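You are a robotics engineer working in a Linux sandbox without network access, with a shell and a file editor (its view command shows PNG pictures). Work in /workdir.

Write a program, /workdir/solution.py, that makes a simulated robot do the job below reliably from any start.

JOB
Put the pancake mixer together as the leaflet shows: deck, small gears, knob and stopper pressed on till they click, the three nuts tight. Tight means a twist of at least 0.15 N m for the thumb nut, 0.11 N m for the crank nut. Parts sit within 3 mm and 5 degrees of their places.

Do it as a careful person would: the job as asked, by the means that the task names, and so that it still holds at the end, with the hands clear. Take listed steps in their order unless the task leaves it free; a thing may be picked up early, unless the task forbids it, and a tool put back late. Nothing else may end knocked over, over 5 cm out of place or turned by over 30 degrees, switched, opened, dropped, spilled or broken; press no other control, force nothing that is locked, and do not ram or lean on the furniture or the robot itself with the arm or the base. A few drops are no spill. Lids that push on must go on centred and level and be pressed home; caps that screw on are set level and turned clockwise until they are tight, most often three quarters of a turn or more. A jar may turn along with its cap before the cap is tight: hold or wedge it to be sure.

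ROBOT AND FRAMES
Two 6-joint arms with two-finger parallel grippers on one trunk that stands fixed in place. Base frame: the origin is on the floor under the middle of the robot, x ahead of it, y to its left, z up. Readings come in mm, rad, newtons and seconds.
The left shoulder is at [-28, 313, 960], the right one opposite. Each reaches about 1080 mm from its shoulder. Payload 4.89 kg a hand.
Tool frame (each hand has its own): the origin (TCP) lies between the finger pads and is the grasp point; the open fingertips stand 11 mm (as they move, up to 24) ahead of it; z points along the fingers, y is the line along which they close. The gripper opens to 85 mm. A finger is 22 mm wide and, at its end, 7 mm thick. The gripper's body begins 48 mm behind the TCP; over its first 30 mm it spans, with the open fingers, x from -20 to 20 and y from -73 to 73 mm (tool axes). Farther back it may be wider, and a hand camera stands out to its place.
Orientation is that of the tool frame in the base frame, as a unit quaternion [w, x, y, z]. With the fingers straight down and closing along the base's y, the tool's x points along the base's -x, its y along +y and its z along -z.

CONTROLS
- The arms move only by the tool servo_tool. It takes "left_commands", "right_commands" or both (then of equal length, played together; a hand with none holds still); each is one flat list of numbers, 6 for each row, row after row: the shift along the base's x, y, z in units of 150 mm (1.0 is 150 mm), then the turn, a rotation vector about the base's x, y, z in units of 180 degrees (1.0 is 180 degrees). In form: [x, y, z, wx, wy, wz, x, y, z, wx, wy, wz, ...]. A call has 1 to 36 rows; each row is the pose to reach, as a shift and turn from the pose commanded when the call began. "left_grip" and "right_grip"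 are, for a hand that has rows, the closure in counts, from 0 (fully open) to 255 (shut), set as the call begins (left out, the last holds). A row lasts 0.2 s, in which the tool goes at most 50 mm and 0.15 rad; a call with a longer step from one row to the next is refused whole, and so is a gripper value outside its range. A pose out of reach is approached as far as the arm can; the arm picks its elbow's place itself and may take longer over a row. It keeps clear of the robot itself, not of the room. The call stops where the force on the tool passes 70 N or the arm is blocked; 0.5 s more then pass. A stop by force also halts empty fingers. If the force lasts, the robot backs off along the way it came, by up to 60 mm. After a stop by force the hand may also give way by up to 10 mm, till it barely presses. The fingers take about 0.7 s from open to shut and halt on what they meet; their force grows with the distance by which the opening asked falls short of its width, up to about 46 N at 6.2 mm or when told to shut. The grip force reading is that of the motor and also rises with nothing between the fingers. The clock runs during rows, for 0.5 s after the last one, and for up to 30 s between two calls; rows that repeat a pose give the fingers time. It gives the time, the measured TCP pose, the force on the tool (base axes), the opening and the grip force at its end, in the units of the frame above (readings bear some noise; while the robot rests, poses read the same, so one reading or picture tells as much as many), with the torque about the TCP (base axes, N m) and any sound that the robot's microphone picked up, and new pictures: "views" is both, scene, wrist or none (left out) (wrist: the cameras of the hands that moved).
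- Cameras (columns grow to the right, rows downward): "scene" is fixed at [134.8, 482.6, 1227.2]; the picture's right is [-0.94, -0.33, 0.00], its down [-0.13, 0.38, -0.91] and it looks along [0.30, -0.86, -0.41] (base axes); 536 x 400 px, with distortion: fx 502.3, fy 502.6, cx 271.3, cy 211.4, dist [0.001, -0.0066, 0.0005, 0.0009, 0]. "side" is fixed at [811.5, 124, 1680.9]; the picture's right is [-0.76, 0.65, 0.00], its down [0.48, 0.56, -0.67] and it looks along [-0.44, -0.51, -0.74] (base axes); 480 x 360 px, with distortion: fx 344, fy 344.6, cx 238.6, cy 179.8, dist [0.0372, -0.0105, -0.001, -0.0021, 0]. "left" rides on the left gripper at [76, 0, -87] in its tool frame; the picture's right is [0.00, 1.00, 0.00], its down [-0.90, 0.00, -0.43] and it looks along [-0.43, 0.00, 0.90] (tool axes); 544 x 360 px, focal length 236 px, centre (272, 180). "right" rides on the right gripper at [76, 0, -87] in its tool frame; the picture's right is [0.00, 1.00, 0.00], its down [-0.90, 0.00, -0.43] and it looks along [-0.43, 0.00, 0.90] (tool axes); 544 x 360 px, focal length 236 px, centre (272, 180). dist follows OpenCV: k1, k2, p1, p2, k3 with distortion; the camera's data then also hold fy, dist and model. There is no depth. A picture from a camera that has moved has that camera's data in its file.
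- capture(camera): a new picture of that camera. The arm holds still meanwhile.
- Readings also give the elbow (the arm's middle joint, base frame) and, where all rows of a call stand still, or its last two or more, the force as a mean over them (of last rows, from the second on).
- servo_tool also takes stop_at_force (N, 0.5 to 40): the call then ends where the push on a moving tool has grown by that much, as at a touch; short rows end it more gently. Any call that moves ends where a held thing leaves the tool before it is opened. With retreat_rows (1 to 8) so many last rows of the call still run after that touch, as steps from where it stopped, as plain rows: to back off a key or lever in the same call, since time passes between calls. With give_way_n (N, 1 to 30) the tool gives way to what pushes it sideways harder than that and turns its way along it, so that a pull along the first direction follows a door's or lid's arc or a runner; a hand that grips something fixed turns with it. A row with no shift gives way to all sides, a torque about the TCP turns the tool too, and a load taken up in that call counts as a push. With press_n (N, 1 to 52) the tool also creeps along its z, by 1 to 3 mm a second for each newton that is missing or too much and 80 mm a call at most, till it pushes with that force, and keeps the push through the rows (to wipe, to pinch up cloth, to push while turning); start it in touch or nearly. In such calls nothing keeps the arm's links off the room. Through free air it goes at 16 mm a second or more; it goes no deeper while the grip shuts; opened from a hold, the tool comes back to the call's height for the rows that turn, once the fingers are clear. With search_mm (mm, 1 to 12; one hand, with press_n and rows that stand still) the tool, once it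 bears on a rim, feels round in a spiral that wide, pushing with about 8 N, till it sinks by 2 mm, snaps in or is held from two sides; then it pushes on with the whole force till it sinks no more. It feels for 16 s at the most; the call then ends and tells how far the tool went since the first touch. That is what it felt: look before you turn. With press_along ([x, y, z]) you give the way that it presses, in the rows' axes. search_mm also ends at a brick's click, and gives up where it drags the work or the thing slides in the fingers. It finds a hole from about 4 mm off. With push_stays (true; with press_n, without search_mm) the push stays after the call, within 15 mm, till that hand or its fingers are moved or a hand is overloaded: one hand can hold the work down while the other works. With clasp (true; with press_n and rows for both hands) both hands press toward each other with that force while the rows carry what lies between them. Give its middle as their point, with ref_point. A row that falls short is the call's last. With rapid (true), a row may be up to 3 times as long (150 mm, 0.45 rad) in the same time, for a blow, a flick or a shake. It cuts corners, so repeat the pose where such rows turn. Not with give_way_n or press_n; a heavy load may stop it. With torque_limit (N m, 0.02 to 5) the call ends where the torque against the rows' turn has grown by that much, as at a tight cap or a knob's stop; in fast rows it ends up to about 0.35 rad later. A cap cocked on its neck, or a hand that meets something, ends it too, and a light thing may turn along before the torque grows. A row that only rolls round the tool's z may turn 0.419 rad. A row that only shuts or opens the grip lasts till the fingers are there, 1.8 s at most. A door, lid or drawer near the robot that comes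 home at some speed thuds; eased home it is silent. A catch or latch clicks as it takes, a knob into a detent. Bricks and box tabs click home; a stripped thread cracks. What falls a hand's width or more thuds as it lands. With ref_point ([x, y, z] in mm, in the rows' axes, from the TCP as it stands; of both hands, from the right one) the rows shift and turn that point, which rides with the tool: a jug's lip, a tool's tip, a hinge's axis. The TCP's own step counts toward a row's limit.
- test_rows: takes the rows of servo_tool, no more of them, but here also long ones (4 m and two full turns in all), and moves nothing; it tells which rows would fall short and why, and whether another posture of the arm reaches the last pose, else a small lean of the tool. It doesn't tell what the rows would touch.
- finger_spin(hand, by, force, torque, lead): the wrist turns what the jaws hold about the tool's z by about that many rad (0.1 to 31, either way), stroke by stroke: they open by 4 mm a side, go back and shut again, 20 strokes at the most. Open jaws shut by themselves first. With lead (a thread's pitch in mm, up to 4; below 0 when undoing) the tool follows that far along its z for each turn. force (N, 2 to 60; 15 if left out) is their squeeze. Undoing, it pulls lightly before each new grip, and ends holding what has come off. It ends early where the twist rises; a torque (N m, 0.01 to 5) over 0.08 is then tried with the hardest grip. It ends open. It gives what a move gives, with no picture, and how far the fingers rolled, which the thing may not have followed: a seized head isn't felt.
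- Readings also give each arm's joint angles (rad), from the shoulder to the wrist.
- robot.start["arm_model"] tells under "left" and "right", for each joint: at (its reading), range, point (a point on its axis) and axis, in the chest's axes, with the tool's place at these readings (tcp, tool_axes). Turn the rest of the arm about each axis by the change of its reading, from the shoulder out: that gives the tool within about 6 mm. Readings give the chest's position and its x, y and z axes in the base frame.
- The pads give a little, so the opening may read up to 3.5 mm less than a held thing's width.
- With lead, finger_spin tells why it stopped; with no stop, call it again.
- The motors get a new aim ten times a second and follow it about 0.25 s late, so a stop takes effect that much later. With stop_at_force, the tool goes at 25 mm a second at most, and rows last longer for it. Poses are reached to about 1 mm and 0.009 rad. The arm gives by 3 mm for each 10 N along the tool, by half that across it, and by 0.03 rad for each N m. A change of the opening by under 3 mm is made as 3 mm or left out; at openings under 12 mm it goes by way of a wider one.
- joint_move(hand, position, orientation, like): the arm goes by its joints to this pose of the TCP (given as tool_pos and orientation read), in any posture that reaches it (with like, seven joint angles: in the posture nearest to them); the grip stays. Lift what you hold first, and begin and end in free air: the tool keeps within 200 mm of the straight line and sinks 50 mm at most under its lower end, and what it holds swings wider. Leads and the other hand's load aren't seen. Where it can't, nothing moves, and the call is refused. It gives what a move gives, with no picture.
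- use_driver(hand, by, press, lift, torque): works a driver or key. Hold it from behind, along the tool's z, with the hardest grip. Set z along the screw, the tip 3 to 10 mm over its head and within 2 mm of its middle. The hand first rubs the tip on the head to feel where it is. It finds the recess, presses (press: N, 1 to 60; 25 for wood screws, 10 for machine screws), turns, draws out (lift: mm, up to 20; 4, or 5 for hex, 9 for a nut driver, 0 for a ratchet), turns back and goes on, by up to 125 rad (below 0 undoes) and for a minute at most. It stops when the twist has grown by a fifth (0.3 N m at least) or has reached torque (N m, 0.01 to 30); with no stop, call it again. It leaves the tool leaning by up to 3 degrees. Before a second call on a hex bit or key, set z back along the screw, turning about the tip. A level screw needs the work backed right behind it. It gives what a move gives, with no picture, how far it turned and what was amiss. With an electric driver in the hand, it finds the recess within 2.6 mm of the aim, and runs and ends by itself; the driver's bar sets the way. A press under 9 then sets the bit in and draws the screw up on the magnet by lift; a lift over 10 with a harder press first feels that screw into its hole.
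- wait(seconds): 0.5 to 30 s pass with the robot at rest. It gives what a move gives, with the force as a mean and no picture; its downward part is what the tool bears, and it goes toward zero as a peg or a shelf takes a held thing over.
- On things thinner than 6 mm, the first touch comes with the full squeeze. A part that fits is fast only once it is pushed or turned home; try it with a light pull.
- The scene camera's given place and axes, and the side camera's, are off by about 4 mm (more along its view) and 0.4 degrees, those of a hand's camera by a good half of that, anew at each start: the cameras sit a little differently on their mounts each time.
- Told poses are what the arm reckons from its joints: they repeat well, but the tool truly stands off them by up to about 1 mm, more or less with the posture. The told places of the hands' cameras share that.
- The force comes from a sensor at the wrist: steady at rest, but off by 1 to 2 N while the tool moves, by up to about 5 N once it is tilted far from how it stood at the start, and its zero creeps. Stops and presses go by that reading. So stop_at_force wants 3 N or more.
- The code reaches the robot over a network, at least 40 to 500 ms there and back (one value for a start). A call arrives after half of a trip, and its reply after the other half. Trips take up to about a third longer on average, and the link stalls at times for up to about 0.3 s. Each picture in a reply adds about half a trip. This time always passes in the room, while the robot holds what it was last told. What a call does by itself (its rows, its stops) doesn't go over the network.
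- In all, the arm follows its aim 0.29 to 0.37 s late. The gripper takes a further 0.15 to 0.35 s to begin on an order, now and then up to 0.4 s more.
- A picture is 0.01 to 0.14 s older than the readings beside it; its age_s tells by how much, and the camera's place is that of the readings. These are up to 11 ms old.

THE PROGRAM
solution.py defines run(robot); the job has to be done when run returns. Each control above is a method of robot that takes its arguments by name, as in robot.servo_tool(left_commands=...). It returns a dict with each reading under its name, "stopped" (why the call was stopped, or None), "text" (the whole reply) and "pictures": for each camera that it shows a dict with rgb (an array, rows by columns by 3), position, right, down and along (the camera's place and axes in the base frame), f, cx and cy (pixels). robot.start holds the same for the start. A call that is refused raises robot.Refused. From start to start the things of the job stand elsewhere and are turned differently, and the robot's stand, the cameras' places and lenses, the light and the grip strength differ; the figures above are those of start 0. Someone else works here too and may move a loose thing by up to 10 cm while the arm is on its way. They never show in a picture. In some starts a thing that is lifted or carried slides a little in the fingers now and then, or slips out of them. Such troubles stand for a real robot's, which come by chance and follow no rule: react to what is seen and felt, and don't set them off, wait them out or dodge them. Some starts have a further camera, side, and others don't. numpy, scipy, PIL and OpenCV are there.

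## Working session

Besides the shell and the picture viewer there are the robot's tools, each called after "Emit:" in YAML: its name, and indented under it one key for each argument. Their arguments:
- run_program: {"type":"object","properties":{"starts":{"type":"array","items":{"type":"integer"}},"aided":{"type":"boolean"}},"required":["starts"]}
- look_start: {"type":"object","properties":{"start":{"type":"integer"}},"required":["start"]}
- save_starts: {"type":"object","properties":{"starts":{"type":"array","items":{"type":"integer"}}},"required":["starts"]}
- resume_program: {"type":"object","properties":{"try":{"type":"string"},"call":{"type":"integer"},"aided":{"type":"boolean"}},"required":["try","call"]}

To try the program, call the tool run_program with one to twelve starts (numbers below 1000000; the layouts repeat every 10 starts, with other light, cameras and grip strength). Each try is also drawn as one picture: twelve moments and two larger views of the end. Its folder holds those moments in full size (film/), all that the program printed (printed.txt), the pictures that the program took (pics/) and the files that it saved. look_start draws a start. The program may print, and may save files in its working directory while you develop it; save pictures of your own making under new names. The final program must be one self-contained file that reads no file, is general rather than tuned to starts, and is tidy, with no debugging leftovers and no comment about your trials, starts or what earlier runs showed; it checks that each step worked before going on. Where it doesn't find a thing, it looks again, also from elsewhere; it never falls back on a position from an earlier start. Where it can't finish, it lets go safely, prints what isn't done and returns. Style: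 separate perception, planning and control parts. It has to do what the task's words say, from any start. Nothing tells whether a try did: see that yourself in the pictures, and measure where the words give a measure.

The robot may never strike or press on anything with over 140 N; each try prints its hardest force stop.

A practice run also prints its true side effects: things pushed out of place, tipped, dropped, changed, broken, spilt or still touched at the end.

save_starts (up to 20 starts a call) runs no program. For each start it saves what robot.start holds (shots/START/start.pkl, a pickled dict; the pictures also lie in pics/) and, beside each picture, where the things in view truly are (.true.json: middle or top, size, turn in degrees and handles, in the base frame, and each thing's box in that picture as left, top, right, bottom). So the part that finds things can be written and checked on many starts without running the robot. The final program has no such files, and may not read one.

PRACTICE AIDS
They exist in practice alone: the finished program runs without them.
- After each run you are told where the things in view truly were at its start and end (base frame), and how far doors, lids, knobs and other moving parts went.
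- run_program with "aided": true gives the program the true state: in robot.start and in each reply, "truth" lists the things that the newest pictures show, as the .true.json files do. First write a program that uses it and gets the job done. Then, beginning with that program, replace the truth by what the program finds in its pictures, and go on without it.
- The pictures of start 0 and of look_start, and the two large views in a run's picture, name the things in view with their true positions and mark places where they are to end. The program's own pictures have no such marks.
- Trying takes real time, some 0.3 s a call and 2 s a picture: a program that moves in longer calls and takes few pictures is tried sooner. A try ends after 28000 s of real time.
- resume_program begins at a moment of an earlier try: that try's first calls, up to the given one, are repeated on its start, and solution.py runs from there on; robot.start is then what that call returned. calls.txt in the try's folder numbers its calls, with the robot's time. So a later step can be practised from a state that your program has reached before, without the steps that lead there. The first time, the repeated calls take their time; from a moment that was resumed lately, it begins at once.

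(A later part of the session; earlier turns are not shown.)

View /workdir/tmp/m0.png

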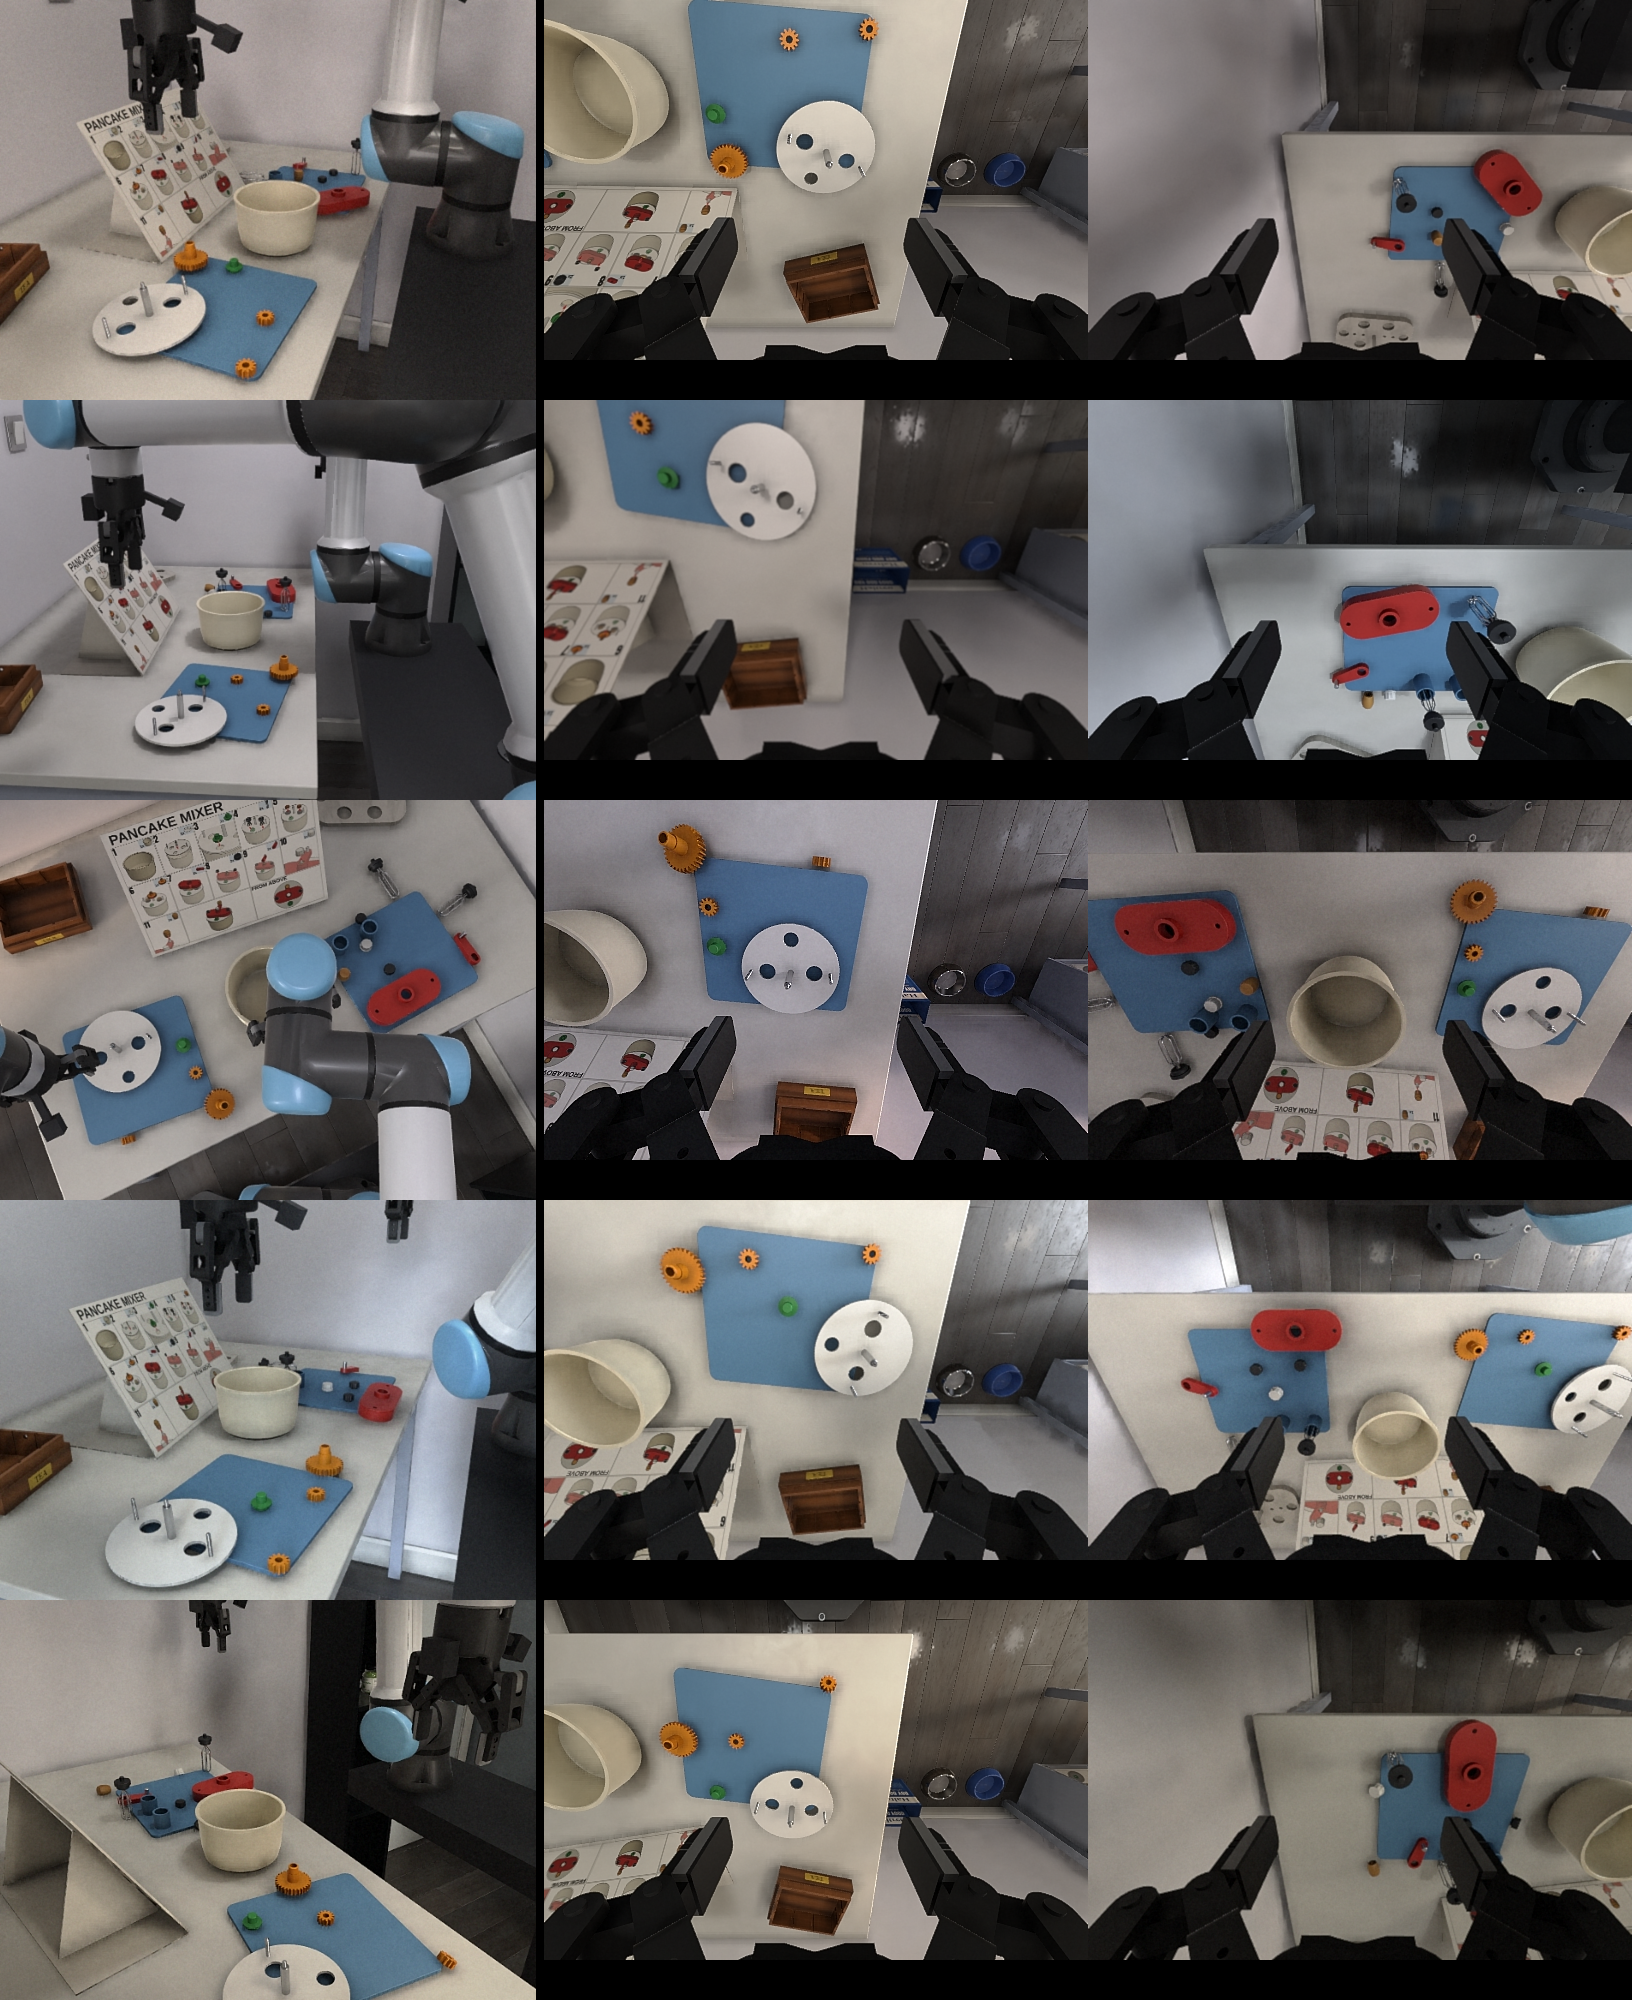

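View /workdir/tmp/m1.png

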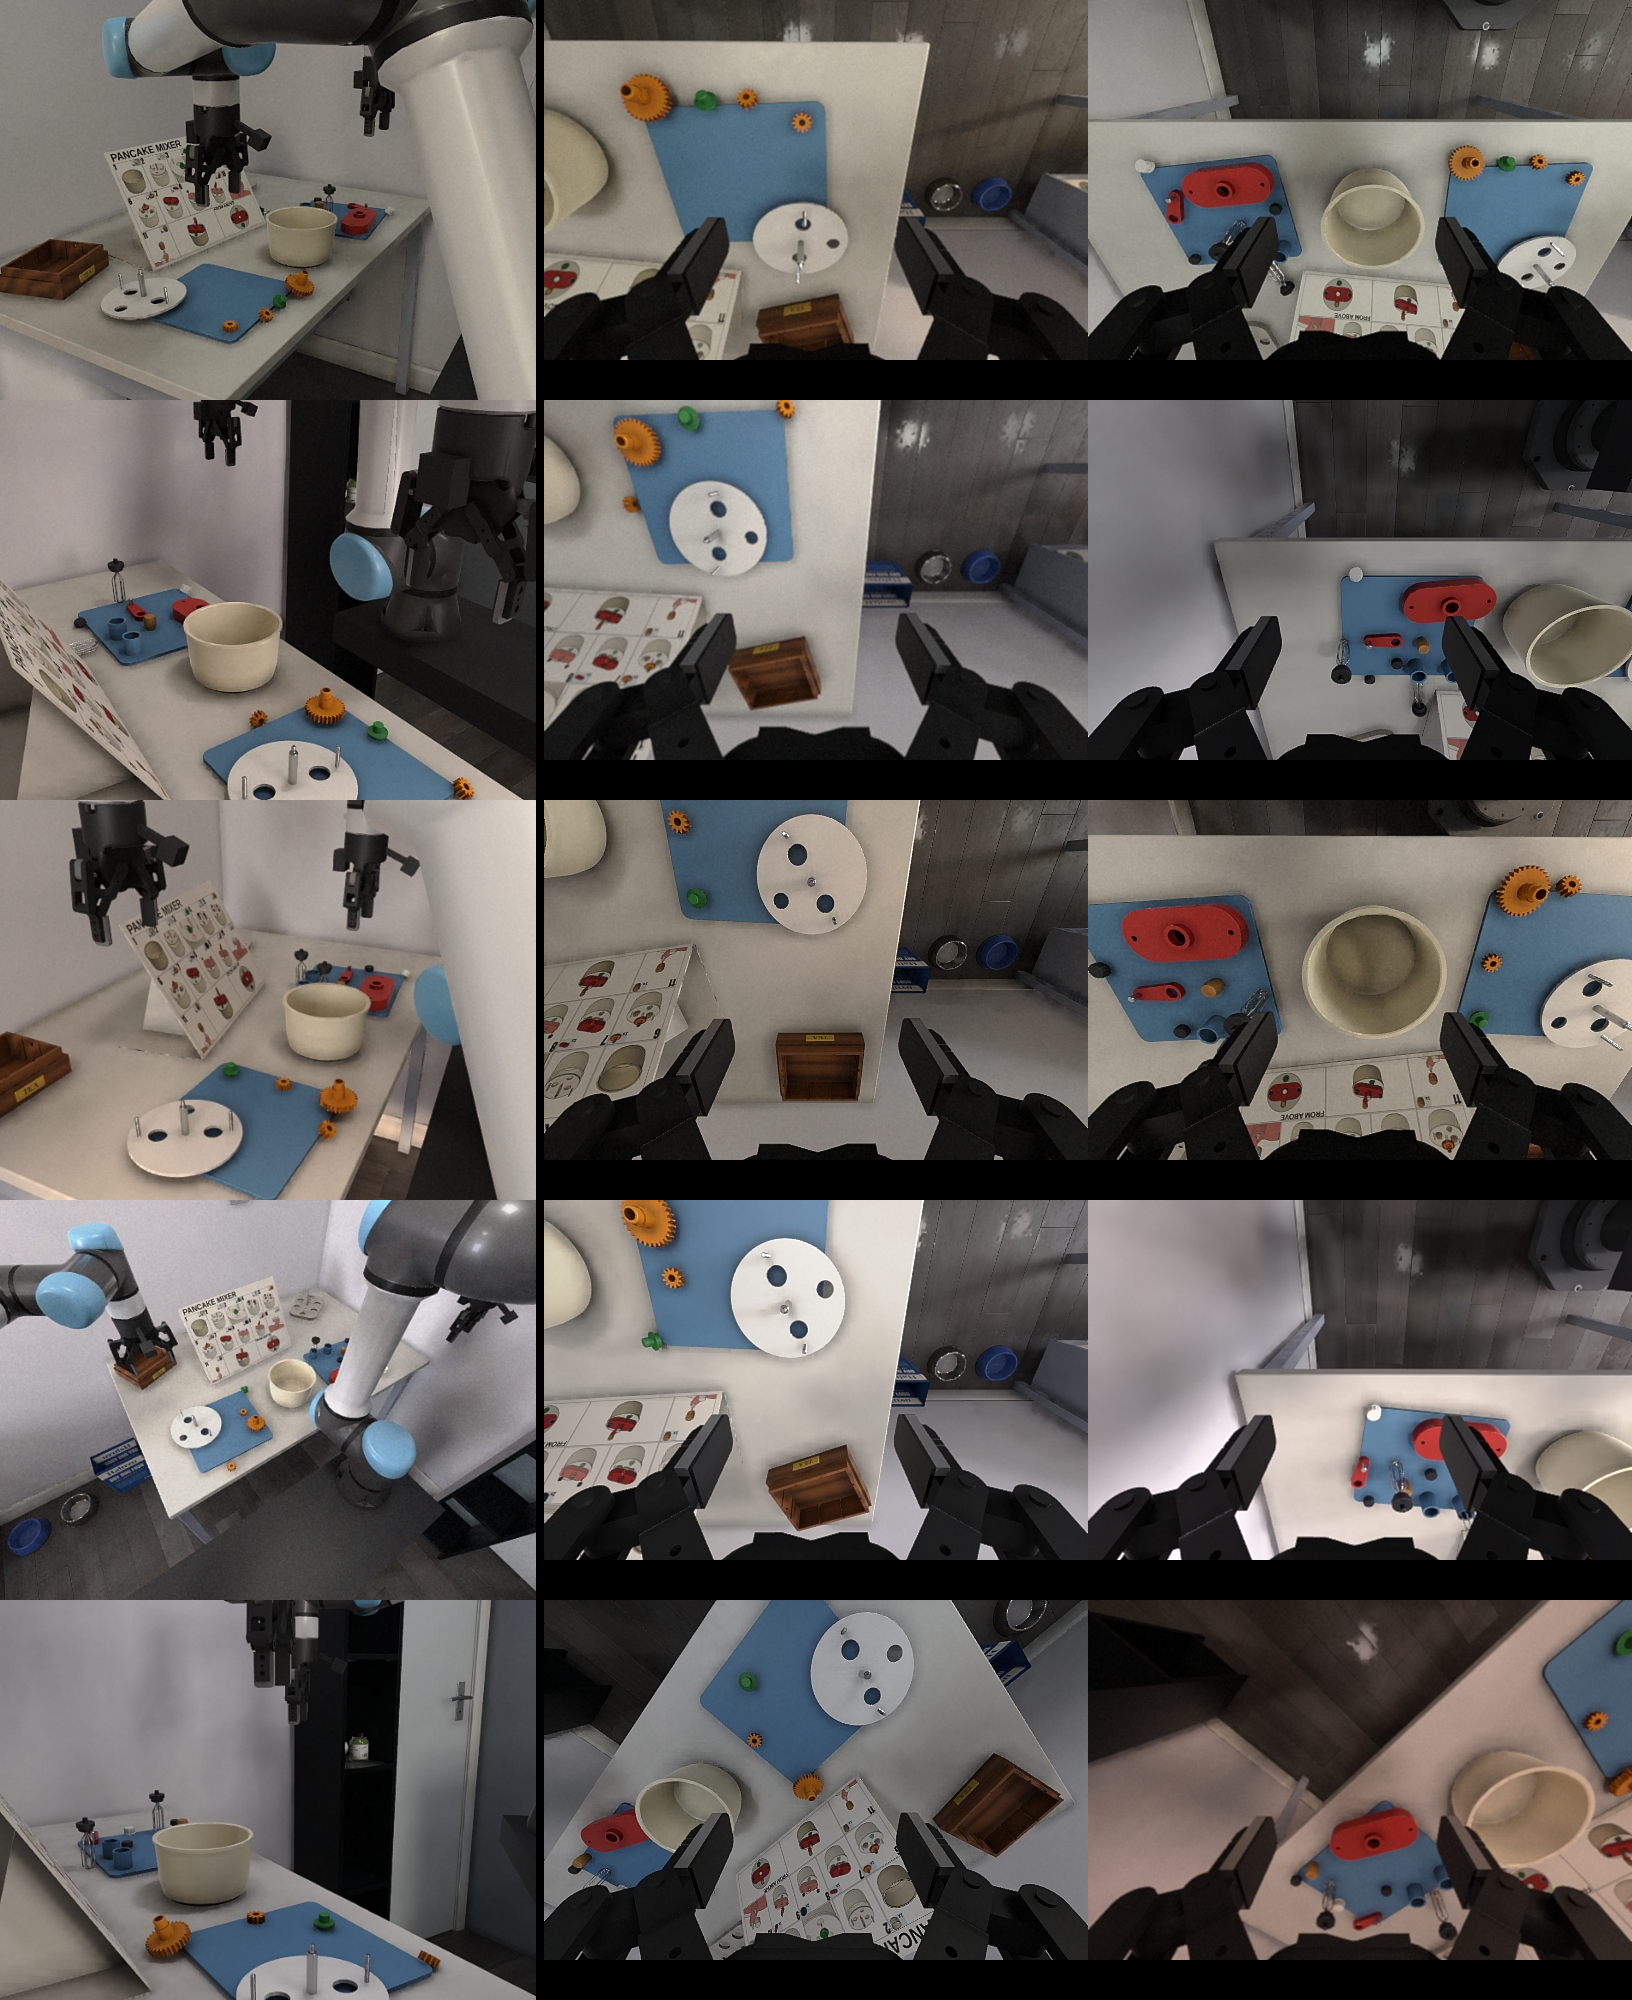

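```bash
cd /workdir; cat > geo.py <<'E'
import numpy as np, cv2, pickle, json
def ray(p,u,v):
    fx=p['f'];fy=p.get('fy',fx)
    K=np.array([[fx,0,p['cx']],[0,fy,p['cy']],[0,0,1.]])
    d=np.array(p.get('dist',np.zeros(5)),float)
    x,y=cv2.undistortPoints(np.array([[[u,v]]],float),K,d)[0,0]
    r=x*np.array(p['right'])+y*np.array(p['down'])+np.array(p['along'])
    return np.array(p['position'],float),r/np.linalg.norm(r)
def onz(p,u,v,z):
    o,r=ray(p,u,v); return o+r*(z-o[2])/r[2]
def tri(rs):
    A=np.zeros((3,3));b=np.zeros(3)
    for o,r in rs:
        M=np.eye(3)-np.outer(r,r);A+=M;b+=M@o
    return np.linalg.solve(A,b)
E
python3 -c "
from geo import *
d=pickle.load(open('shots/0/start.pkl','rb'));P=d['pictures']
print(onz(P['scene'],164,262,740), onz(P['left'],194,189,740))
print(tri([ray(P['scene'],77,120),ray(P['side'],100,243)]))
im=cv2.imread('shots/0/pics/000_side.png');cv2.imwrite('tmp/a.png',cv2.resize(im,None,fx=2.5,fy=2.5,interpolation=cv2.INTER_CUBIC))
im=cv2.imread('shots/2/pics/000_scene.png')[0:170,90:340];cv2.imwrite('tmp/b.png',cv2.resize(im,None,fx=5,fy=5,interpolation=cv2.INTER_CUBIC))
"
```

```text
[ 611.55285646 -254.4042658   740.        ] [ 610.04196976 -243.99320618  740.        ]
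[ 802.68444505 -353.77686623 1008.62453608]
```

View /workdir/tmp/a.png

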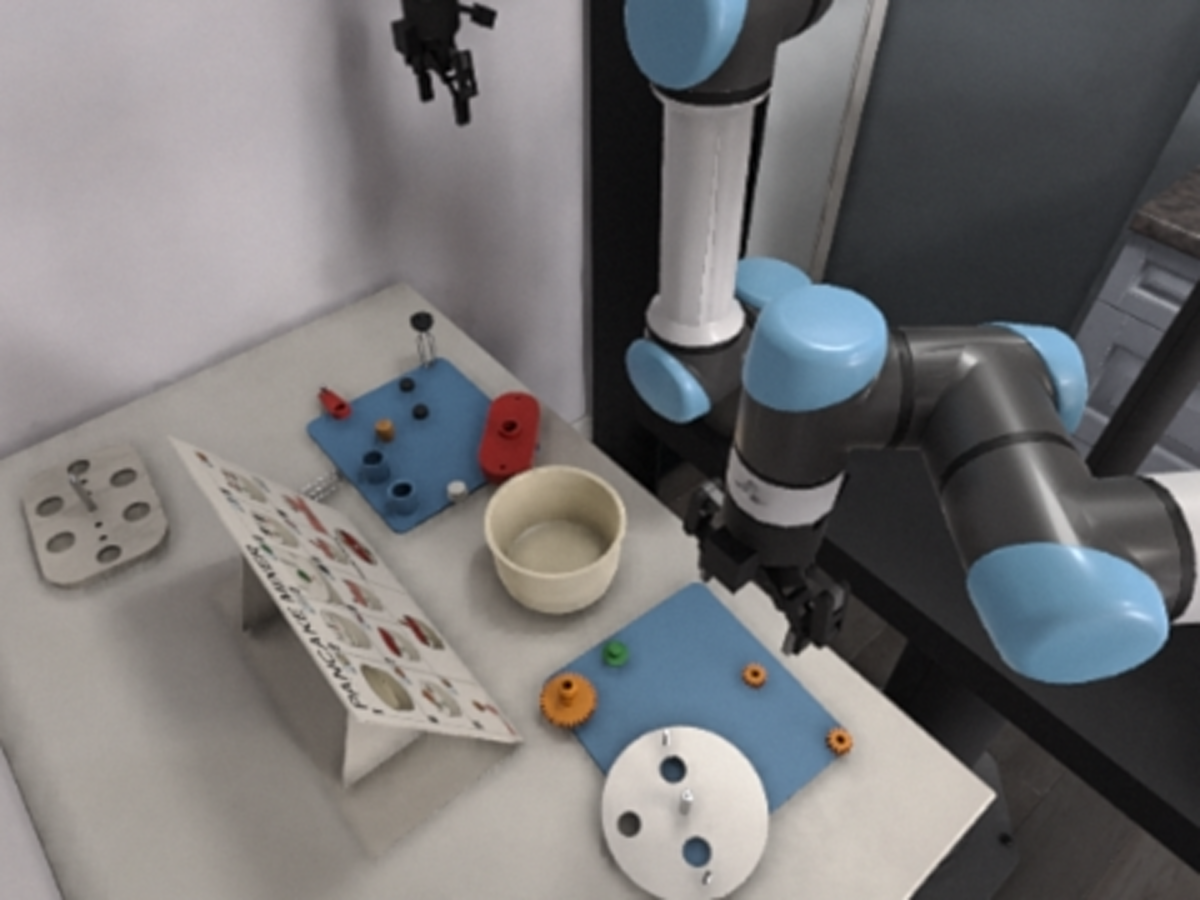

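```bash
cd /workdir; mkdir -p dev; cat > dev/lib0.py <<'E'
import numpy as np, cv2, os, sys, time, pickle
from scipy.spatial.transform import Rotation as Rot
DOWN=np.diag([-1.,1.,-1.])
CAM=np.array([76.,0,-87])
def Rz(a): return Rot.from_rotvec([0,0,a]).as_matrix()
def Ry(a): return Rot.from_rotvec([0,a,0]).as_matrix()
def Rx(a): return Rot.from_rotvec([a,0,0]).as_matrix()
def q2R(q): return Rot.from_quat([q[1],q[2],q[3],q[0]]).as_matrix()
rad=np.radians
class Arm:
    def __init__(s,robot,h):
        s.r=robot;s.h=h;s.last=robot.start
        s.p=np.array(robot.start[h+'_tool_pos']);s.R=q2R(robot.start[h+'_orientation'])
    def sync(s):
        s.p=np.array(s.last[s.h+'_tool_pos']);s.R=q2R(s.last[s.h+'_orientation'])
    def move(s,p=None,R=None,step=45,grip=None,hold=0,**kw):
        p=s.p if p is None else np.array(p,float);R=s.R if R is None else R
        d=p-s.p;w=Rot.from_matrix(R@s.R.T).as_rotvec()
        n=max(1,int(np.ceil(max(np.linalg.norm(d)/step,np.linalg.norm(w)/0.14))))
        rows=[np.r_[d*(i+1)/n/150,w*(i+1)/n/np.pi] for i in range(n)];rows+=[rows[-1]]*hold
        a={s.h+'_commands':[float(x) for x in np.concatenate(rows)]}
        if grip is not None:a[s.h+'_grip']=int(grip)
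        s.last=s.r.servo_tool(**a,**kw)
        s.p=p;s.R=R
        if s.last['stopped']: print('STOP',s.last['stopped']); s.sync()
        else:
            e=np.array(s.last[s.h+'_tool_pos'])-p
            if np.linalg.norm(e)>3: print('OFF',e,s.last['text'][:600])
        return s.last
    def look(s,target,dist,R):
        al=R@np.array([-0.43,0,0.903]);c=np.array(target)-al*dist
        s.move(c-R@CAM,R,hold=1);return s.r.capture(camera=s.h)
E
cat > dev/e1.py <<'E'
def run(robot):
    print(os.getcwd(),os.listdir('.'),sys.path, os.cpu_count())
    print([a for a in dir(robot) if not a.startswith('_')])
    L=Arm(robot,'left');Rr=Arm(robot,'right')
    r=L.move([450,150,1100]);print(r['text'])
    R=Ry(-rad(25))@DOWN
    Rr.move([350,-700,1110]);
    r=Rr.look([680,-460,870],330,R);print(r['text'],r.keys())
    for z,x in [(950,740),(870,685),(800,640)]:
        for y in [-340,-470,-600]:
            Rr.look([x,y,z+25],215,R)
E
cat dev/lib0.py dev/e1.py > solution.py
```

```text
(no output)
```

Emit:
run_program:
  starts: [0]
  aided: true

```text
start 0: the program ran to its end; ended at 27 s after 22 calls; force stops 0; side effects: none; picture: runs/002_start0/film.png
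truly, at the start (base frame, mm): mixer bowl middle [429.0, -407.0, 792.0], turned -101.0 degrees; wire beater middle [624.0, -718.0, 756.0], turned -82.0 degrees; wire beater middle [344.0, -844.0, 802.0], turned -84.0 degrees; large gear wheel middle [544.0, -244.0, 774.0], turned 21.0 degrees; gear cover middle [346.0, -622.0, 767.0], turned -135.0 degrees; crank arm middle [507.0, -861.0, 762.0], turned -92.0 degrees; gear deck middle [528.0, -71.0, 785.0], turned 63.0 degrees; small gear middle [342.0, -14.0, 755.0], turned -117.0 degrees; small gear middle [355.0, -129.0, 755.0], turned 115.0 degrees; thumb nut middle [417.0, -756.0, 757.0], turned 124.0 degrees; thumb nut middle [401.0, -820.0, 757.0], turned -27.0 degrees; crank nut middle [462.0, -591.0, 757.0], turned 17.0 degrees; crank knob middle [481.0, -749.0, 764.0], turned 135.0 degrees; filler stopper middle [461.0, -257.0, 760.0], turned -154.0 degrees; plastic board middle [438.0, -147.0, 744.0], turned -94.0 degrees
truly, at the end (base frame, mm): mixer bowl middle [429.0, -407.0, 792.0], turned -101.0 degrees; wire beater middle [624.0, -718.0, 756.0], turned -82.0 degrees; wire beater middle [344.0, -844.0, 802.0], turned -84.0 degrees; large gear wheel middle [544.0, -244.0, 774.0], turned 21.0 degrees; gear cover middle [346.0, -622.0, 767.0], turned -135.0 degrees; crank arm middle [507.0, -861.0, 762.0], turned -92.0 degrees; gear deck middle [528.0, -71.0, 785.0], turned 63.0 degrees; small gear middle [342.0, -14.0, 755.0], turned -117.0 degrees; small gear middle [355.0, -129.0, 755.0], turned 115.0 degrees; thumb nut middle [417.0, -756.0, 757.0], turned 124.0 degrees; thumb nut middle [401.0, -820.0, 757.0], turned -27.0 degrees; crank nut middle [462.0, -591.0, 757.0], turned 17.0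 degrees; crank knob middle [481.0, -749.0, 764.0], turned 135.0 degrees; filler stopper middle [461.0, -257.0, 760.0], turned -154.0 degrees; leaflet middle [700.0, -456.0, 873.0], turned -91.0 degrees; plastic board middle [439.0, -720.0, 762.0], turned -90.0 degrees
['Refused', 'start']
time_s: 2.0
left_tool_pos: [450.3, 150.5, 1099.8]
left_orientation: [0.001, 0.0, 1.0, -0.002]
left_force: [-0.1, -0.5, -0.2]
left_torque: [0.08, -0.02, 0.02]
left_opening: 85.2
left_grasp_force: 0.1
left_joint angles: [0.316, -0.084, 0.0, 1.763, 1.681, 1.567, 0.318]
left_elbow: [23.9, 425.1, 1383.2]
right_tool_pos: [207.3, -923.3, 1107.7]
right_orientation: [0.0, -0.001, 1.0, 0.0]
right_force: [-0.2, -0.2, 0.1]
right_torque: [0.02, -0.02, 0.0]
right_opening: 85.2
right_grasp_force: 0.0
right_joint angles: [-1.545, 0.038, 0.0, 1.621, 1.66, 1.571, -1.546]
right_elbow: [67.0, -436.2, 1385.2]
left joints allow a turn about the tool's z of: [3.316, -2.618]
chest position: [0.1, -0.1, 960.0]
chest axes: [[1.0, 0.0001, -0.0001], [-0.0001, 1.0, 0.0], [0.0001, 0.0, 1.0]]
taken dict_keys(['stopped', 'text', 'taken', 'truth', 'pictures'])
```

```bash
cd /workdir; ls runs/002_start0 runs/002_start0/pics; cat runs/002_start0/calls.txt | head -8; cat runs/002_start0/pics/*true.json 2>/dev/null | head -c 600; python3 -c "
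import cv2,glob,numpy as np
fs=sorted(glob.glob('runs/002_start0/pics/*right.png'));print(fs)
ims=[cv2.imread(f)[::-1,::-1] for f in fs[-9:]]
cv2.imwrite('tmp/a.png',np.vstack([np.hstack(ims[i:i+3]) for i in (0,3,6)]))
"
```

```text
runs/002_start0:
calls.txt
film
film.png
pics
printed.txt
solution.py

runs/002_start0/pics:
000_left.json
000_left.png
000_right.json
000_right.png
000_scene.json
000_scene.png
000_side.json
000_side.png
005_right.json
005_right.png
007_right.json
007_right.png
009_right.json
009_right.png
012_right.json
012_right.png
014_right.json
014_right.png
016_right.json
016_right.png
019_right.json
019_right.png
021_right.json
021_right.png
023_right.json
023_right.png
026_right.json
026_right.png
1 2.0 s servo_tool
2 4.0 s servo_tool
3 6.4 s servo_tool
4 6.7 s capture
5 8.8 s servo_tool
6 9.0 s capture
7 10.8 s servo_tool
8 10.9 s capture
['runs/002_start0/pics/000_right.png', 'runs/002_start0/pics/005_right.png', 'runs/002_start0/pics/007_right.png', 'runs/002_start0/pics/009_right.png', 'runs/002_start0/pics/012_right.png', 'runs/002_start0/pics/014_right.png', 'runs/002_start0/pics/016_right.png', 'runs/002_start0/pics/019_right.png', 'runs/002_start0/pics/021_right.png', 'runs/002_start0/pics/023_right.png', 'runs/002_start0/pics/026_right.png']
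```

View /workdir/tmp/a.png

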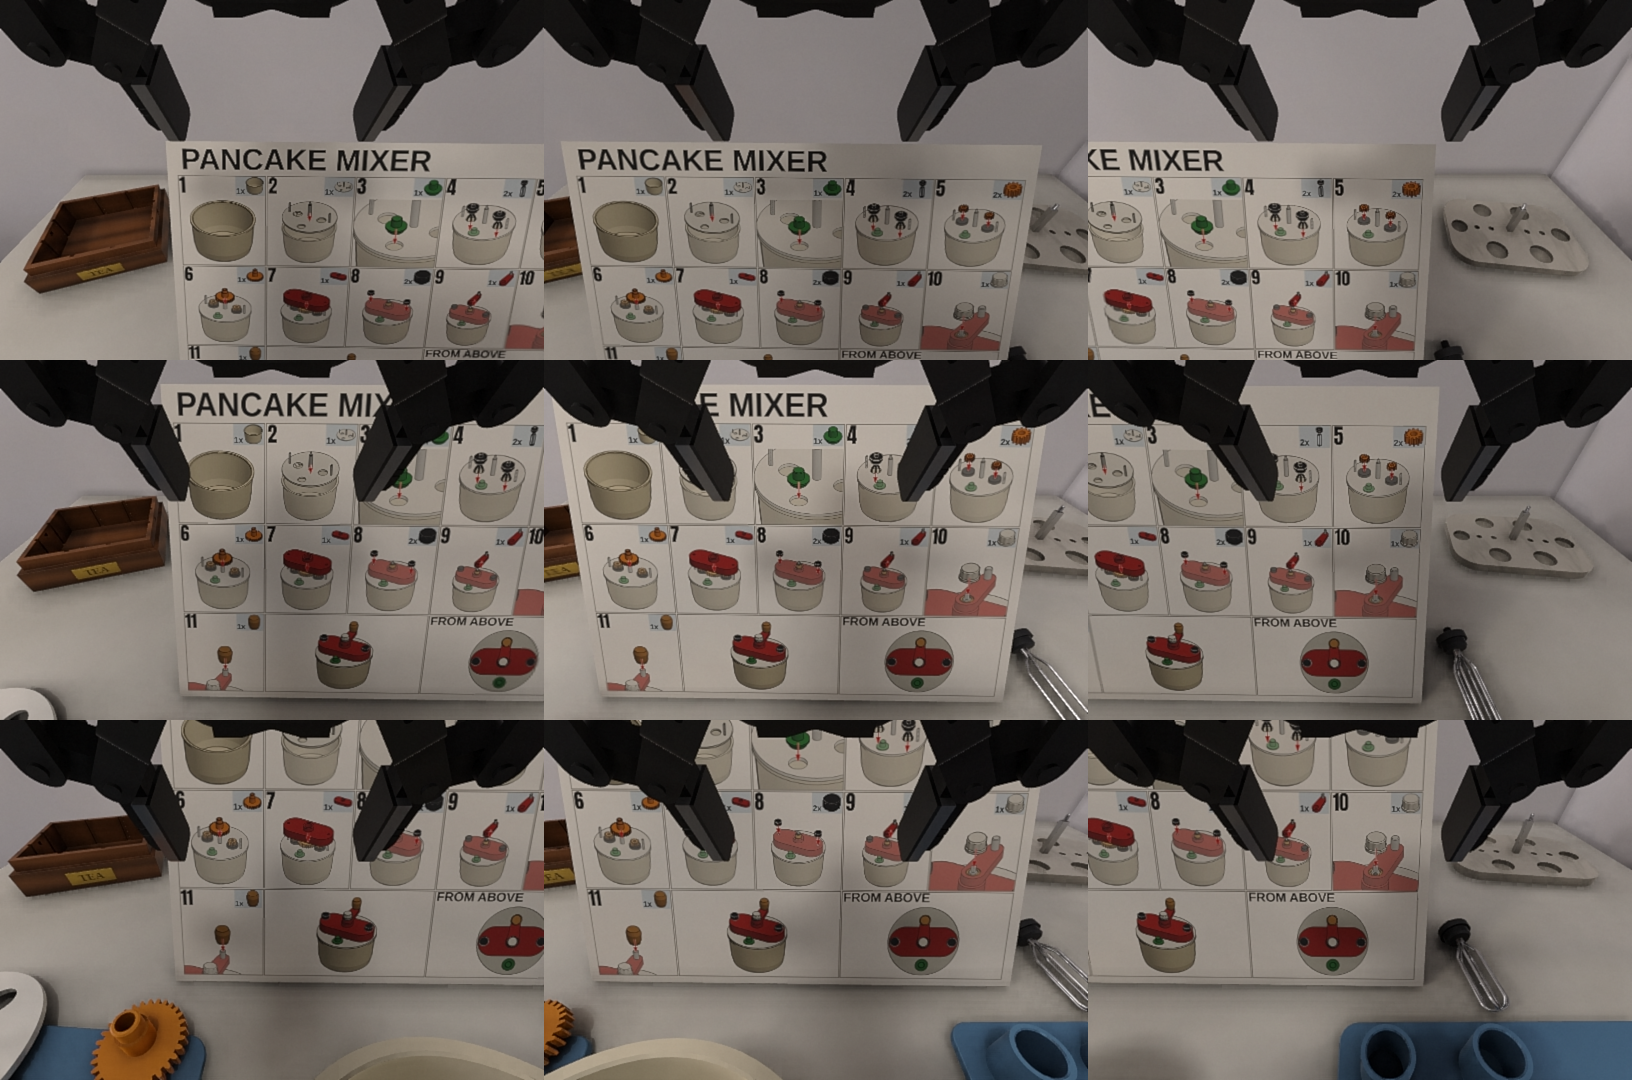

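```bash
cd /workdir; cat > dev/e2.py <<'E'
def run(robot):
    L=Arm(robot,'left');Rr=Arm(robot,'right');log=[]
    def keep(n,r):
        p=r['pictures'];log.append((n,list(p.values())[0],r.get('truth')))
    r=L.move([450,150,1100])
    R=Ry(-rad(30.5))@DOWN
    Rr.move([350,-700,1110]);
    Rr.look([700,-460,870],300,R)
    for s in [95,15,-65]:
        for y in [-340,-456,-570]:
            keep('leaf',Rr.look([700+s*.56,y,873+s*.83],152,R))
    Rr.look([700,-460,870],300,R)
    def orbit(A,n,c,d):
        for yaw,tl in [(0,25),(0,-15),(60,0),(-60,0)]:
            R=Rz(rad(yaw))@Ry(rad(tl))@DOWN
            al=R@np.array([-0.43,0,0.903]);p=np.array(c)-al*d-R@CAM
            A.move([p[0],p[1],max(A.p[2],p[2])],R)
            keep(n,A.look(c,d,R))
        A.move(A.p+[0,0,100],DOWN)
    Rr.move([450,-700,1000],DOWN)
    orbit(Rr,'cover',[346,-622,785],215)
    orbit(Rr,'nut',[417,-756,765],200)
    orbit(Rr,'crank',[507,-861,775],170)
    orbit(Rr,'beater',[344,-844,850],160)
    Rr.move([300,-800,1100])
    orbit(L,'deck',[528,-71,780],215)
    orbit(L,'small',[355,-129,761],150)
    orbit(L,'large',[510,-244,785],175)
    pickle.dump(log,open('log.pkl','wb'))
E
cat dev/lib0.py dev/e2.py > solution.py
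```

```text
(no output)
```

Emit:
run_program:
  starts: [0]
  aided: true

```text
start 0: the program ran to its end; ended at 167 s after 117 calls; force stops 0; side effects: none; picture: runs/003_start0/film.png
truly, at the start (base frame, mm): mixer bowl middle [429.0, -407.0, 792.0], turned -101.0 degrees; wire beater middle [624.0, -718.0, 756.0], turned -82.0 degrees; wire beater middle [344.0, -844.0, 802.0], turned -84.0 degrees; large gear wheel middle [544.0, -244.0, 774.0], turned 21.0 degrees; gear cover middle [346.0, -622.0, 767.0], turned -135.0 degrees; crank arm middle [507.0, -861.0, 762.0], turned -92.0 degrees; gear deck middle [528.0, -71.0, 785.0], turned 63.0 degrees; small gear middle [342.0, -14.0, 755.0], turned -117.0 degrees; small gear middle [355.0, -129.0, 755.0], turned 115.0 degrees; thumb nut middle [417.0, -756.0, 757.0], turned 124.0 degrees; thumb nut middle [401.0, -820.0, 757.0], turned -27.0 degrees; crank nut middle [462.0, -591.0, 757.0], turned 17.0 degrees; crank knob middle [481.0, -749.0, 764.0], turned 135.0 degrees; filler stopper middle [461.0, -257.0, 760.0], turned -154.0 degrees; plastic board middle [438.0, -147.0, 744.0], turned -94.0 degrees
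truly, at the end (base frame, mm): mixer bowl middle [429.0, -407.0, 792.0], turned -101.0 degrees; wire beater middle [624.0, -718.0, 756.0], turned -82.0 degrees; wire beater middle [344.0, -844.0, 802.0], turned -84.0 degrees; large gear wheel middle [544.0, -244.0, 774.0], turned 21.0 degrees; gear cover middle [346.0, -622.0, 767.0], turned -135.0 degrees; crank arm middle [507.0, -861.0, 762.0], turned -92.0 degrees; gear deck middle [528.0, -71.0, 785.0], turned 63.0 degrees; small gear middle [342.0, -14.0, 755.0], turned -117.0 degrees; small gear middle [355.0, -129.0, 755.0], turned 115.0 degrees; thumb nut middle [417.0, -756.0, 757.0], turned 124.0 degrees; thumb nut middle [401.0, -820.0, 757.0], turned -27.0 degrees; crank nut middle [462.0, -591.0, 757.0], turned 17.0 degrees; crank knob middle [481.0, -749.0, 764.0], turned 135.0 degrees; filler stopper middle [461.0, -257.0, 760.0], turned -154.0 degrees; plastic board middle [438.0, -147.0, 744.0], turned -94.0 degrees; leaflet middle [706.0, -457.0, 873.0], turned -91.0 degrees
```

Emit:
look_start:
  start: 2

```text
time_s: 0.0
left_tool_pos: [465.8, -90.4, 1059.0]
left_orientation: [0.0, -0.001, 1.0, 0.0]
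left_force: [0.0, 0.0, 0.0]
left_torque: [0.0, 0.0, 0.0]
left_opening: 85.3
left_grasp_force: 0.0
left_joint angles: [0.691, 0.361, 0.0, 1.354, 1.716, 1.571, 0.693]
left_elbow: [171.0, 318.8, 1358.1]
right_tool_pos: [394.6, -450.9, 1043.4]
right_orientation: [-0.001, 0.0, 1.0, 0.0]
right_force: [0.0, 0.0, 0.0]
right_torque: [0.0, 0.0, 0.0]
right_opening: 85.3
right_grasp_force: 0.2
right_joint angles: [-0.503, -0.435, 0.0, 2.159, 1.723, 1.571, -0.503]
right_elbow: [-92.9, -327.9, 1345.1]
chest position: [0.1, 0.3, 960.2]
chest axes: [[1.0, 0.0004, 0.0], [-0.0004, 1.0, 0.0], [0.0, 0.0, 1.0]]
pictures: runs/004_start2/pics/000_scene.png, runs/004_start2/pics/000_right.png, runs/004_start2/pics/000_left.png, runs/004_start2/pics/000_side.png
```

```bash
cd /workdir; python3 -c "
import cv2,pickle,numpy as np
L=pickle.load(open('runs/003_start0/log.pkl','rb'))
print([l[0] for l in L]); print(L[9][2])
ims=[l[1]['rgb'][::-1,::-1,::-1] for l in L[:9]]
f=lambda im:cv2.resize(np.clip(im*1.5,0,255).astype(np.uint8),None,fx=1.6,fy=1.6,interpolation=cv2.INTER_CUBIC)
cv2.imwrite('tmp/a.png',np.vstack([np.hstack([f(ims[i])[130:],f(ims[i+2])[130:]]) for i in (0,3,6)]))
"
```

```text
['leaf', 'leaf', 'leaf', 'leaf', 'leaf', 'leaf', 'leaf', 'leaf', 'leaf', 'cover', 'cover', 'cover', 'cover', 'nut', 'nut', 'nut', 'nut', 'crank', 'crank', 'crank', 'crank', 'beater', 'beater', 'beater', 'beater', 'deck', 'deck', 'deck', 'deck', 'small', 'small', 'small', 'small', 'large', 'large', 'large', 'large']
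[{'name': 'mixer bowl', 'centre': [429.0, -407.0, 792.0], 'size': [174.0, 174.0, 105.0], 'yaw': -101.0, 'tilt': 0, 'foot_top_z': [740.0, 845.0]}, {'name': 'wire beater', 'centre': [624.0, -718.0, 756.0], 'size': [36.0, 36.0, 106.0], 'yaw': -82.0, 'tilt': 86, 'foot_top_z': [731.0, 780.0]}, {'name': 'wire beater', 'centre': [344.0, -844.0, 802.0], 'size': [36.0, 36.0, 106.0], 'yaw': -84.0, 'tilt': 0, 'foot_top_z': [749.0, 855.0]}, {'name': 'large gear wheel', 'centre': [544.0, -244.0, 774.0], 'size': [59.0, 59.0, 50.0], 'yaw': 21.0, 'tilt': 0, 'foot_top_z': [749.0, 799.0]}, {'name': 'gear cover', 'centre': [346.0, -622.0, 767.0], 'size': [168.0, 76.0, 36.0], 'yaw': -135.0, 'tilt': 0, 'foot_top_z': [749.0, 785.0]}, {'name': 'crank arm', 'centre': [507.0, -861.0, 762.0], 'size': [80.0, 30.0, 28.0], 'yaw': -92.0, 'tilt': 12, 'foot_top_z': [740.0, 784.0]}, {'name': 'gear deck', 'centre': [528.0, -71.0, 785.0], 'size': [174.0, 174.0, 73.0], 'yaw': 63.0, 'tilt': 5, 'foot_top_z': [737.0, 832.0]}, {'name': 'small gear', 'centre': [342.0, -14.0, 755.0], 'size': [23.0, 23.0, 12.0], 'yaw': -117.0, 'tilt': 0, 'foot_top_z': [749.0, 761.0]}, {'name': 'small gear', 'centre': [355.0, -129.0, 755.0], 'size': [23.0, 23.0, 12.0], 'yaw': 115.0, 'tilt': 0, 'foot_top_z': [749.0, 761.0]}, {'name': 'thumb nut', 'centre': [417.0, -756.0, 757.0], 'size': [24.0, 23.0, 16.0], 'yaw': 124.0, 'tilt': 0, 'foot_top_z': [749.0, 764.0]}, {'name': 'thumb nut', 'centre': [401.0, -820.0, 757.0], 'size': [24.0, 23.0, 16.0], 'yaw': -27.0, 'tilt': 0, 'foot_top_z': [749.0, 764.0]}, {'name': 'crank nut', 'centre': [462.0, -591.0, 757.0], 'size': [27.0, 26.0, 16.0], 'yaw': 17.0, 'tilt': 0, 'foot_top_z': [749.0, 764.0]}, {'name': 'crank knob', 'centre': [481.0, -749.0, 764.0], 'size': [27.0, 27.0, 31.0], 'yaw': 135.0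, 'tilt': 0, 'foot_top_z': [749.0, 780.0]}, {'name': 'filler stopper', 'centre': [461.0, -257.0, 760.0], 'size': [32.0, 32.0, 23.0], 'yaw': -154.0, 'tilt': 0, 'foot_top_z': [749.0, 772.0]}, {'name': 'plastic board', 'centre': [439.0, -720.0, 762.0], 'size': [270.0, 250.0, 45.0], 'yaw': -90.0, 'tilt': 0, 'foot_top_z': [740.0, 785.0]}, {'name': 'leaflet', 'centre': [706.0, -457.0, 873.0], 'size': [420.0, 193.0, 265.0], 'yaw': -91.0, 'tilt': 0, 'foot_top_z': [740.0, 1005.0]}]
```

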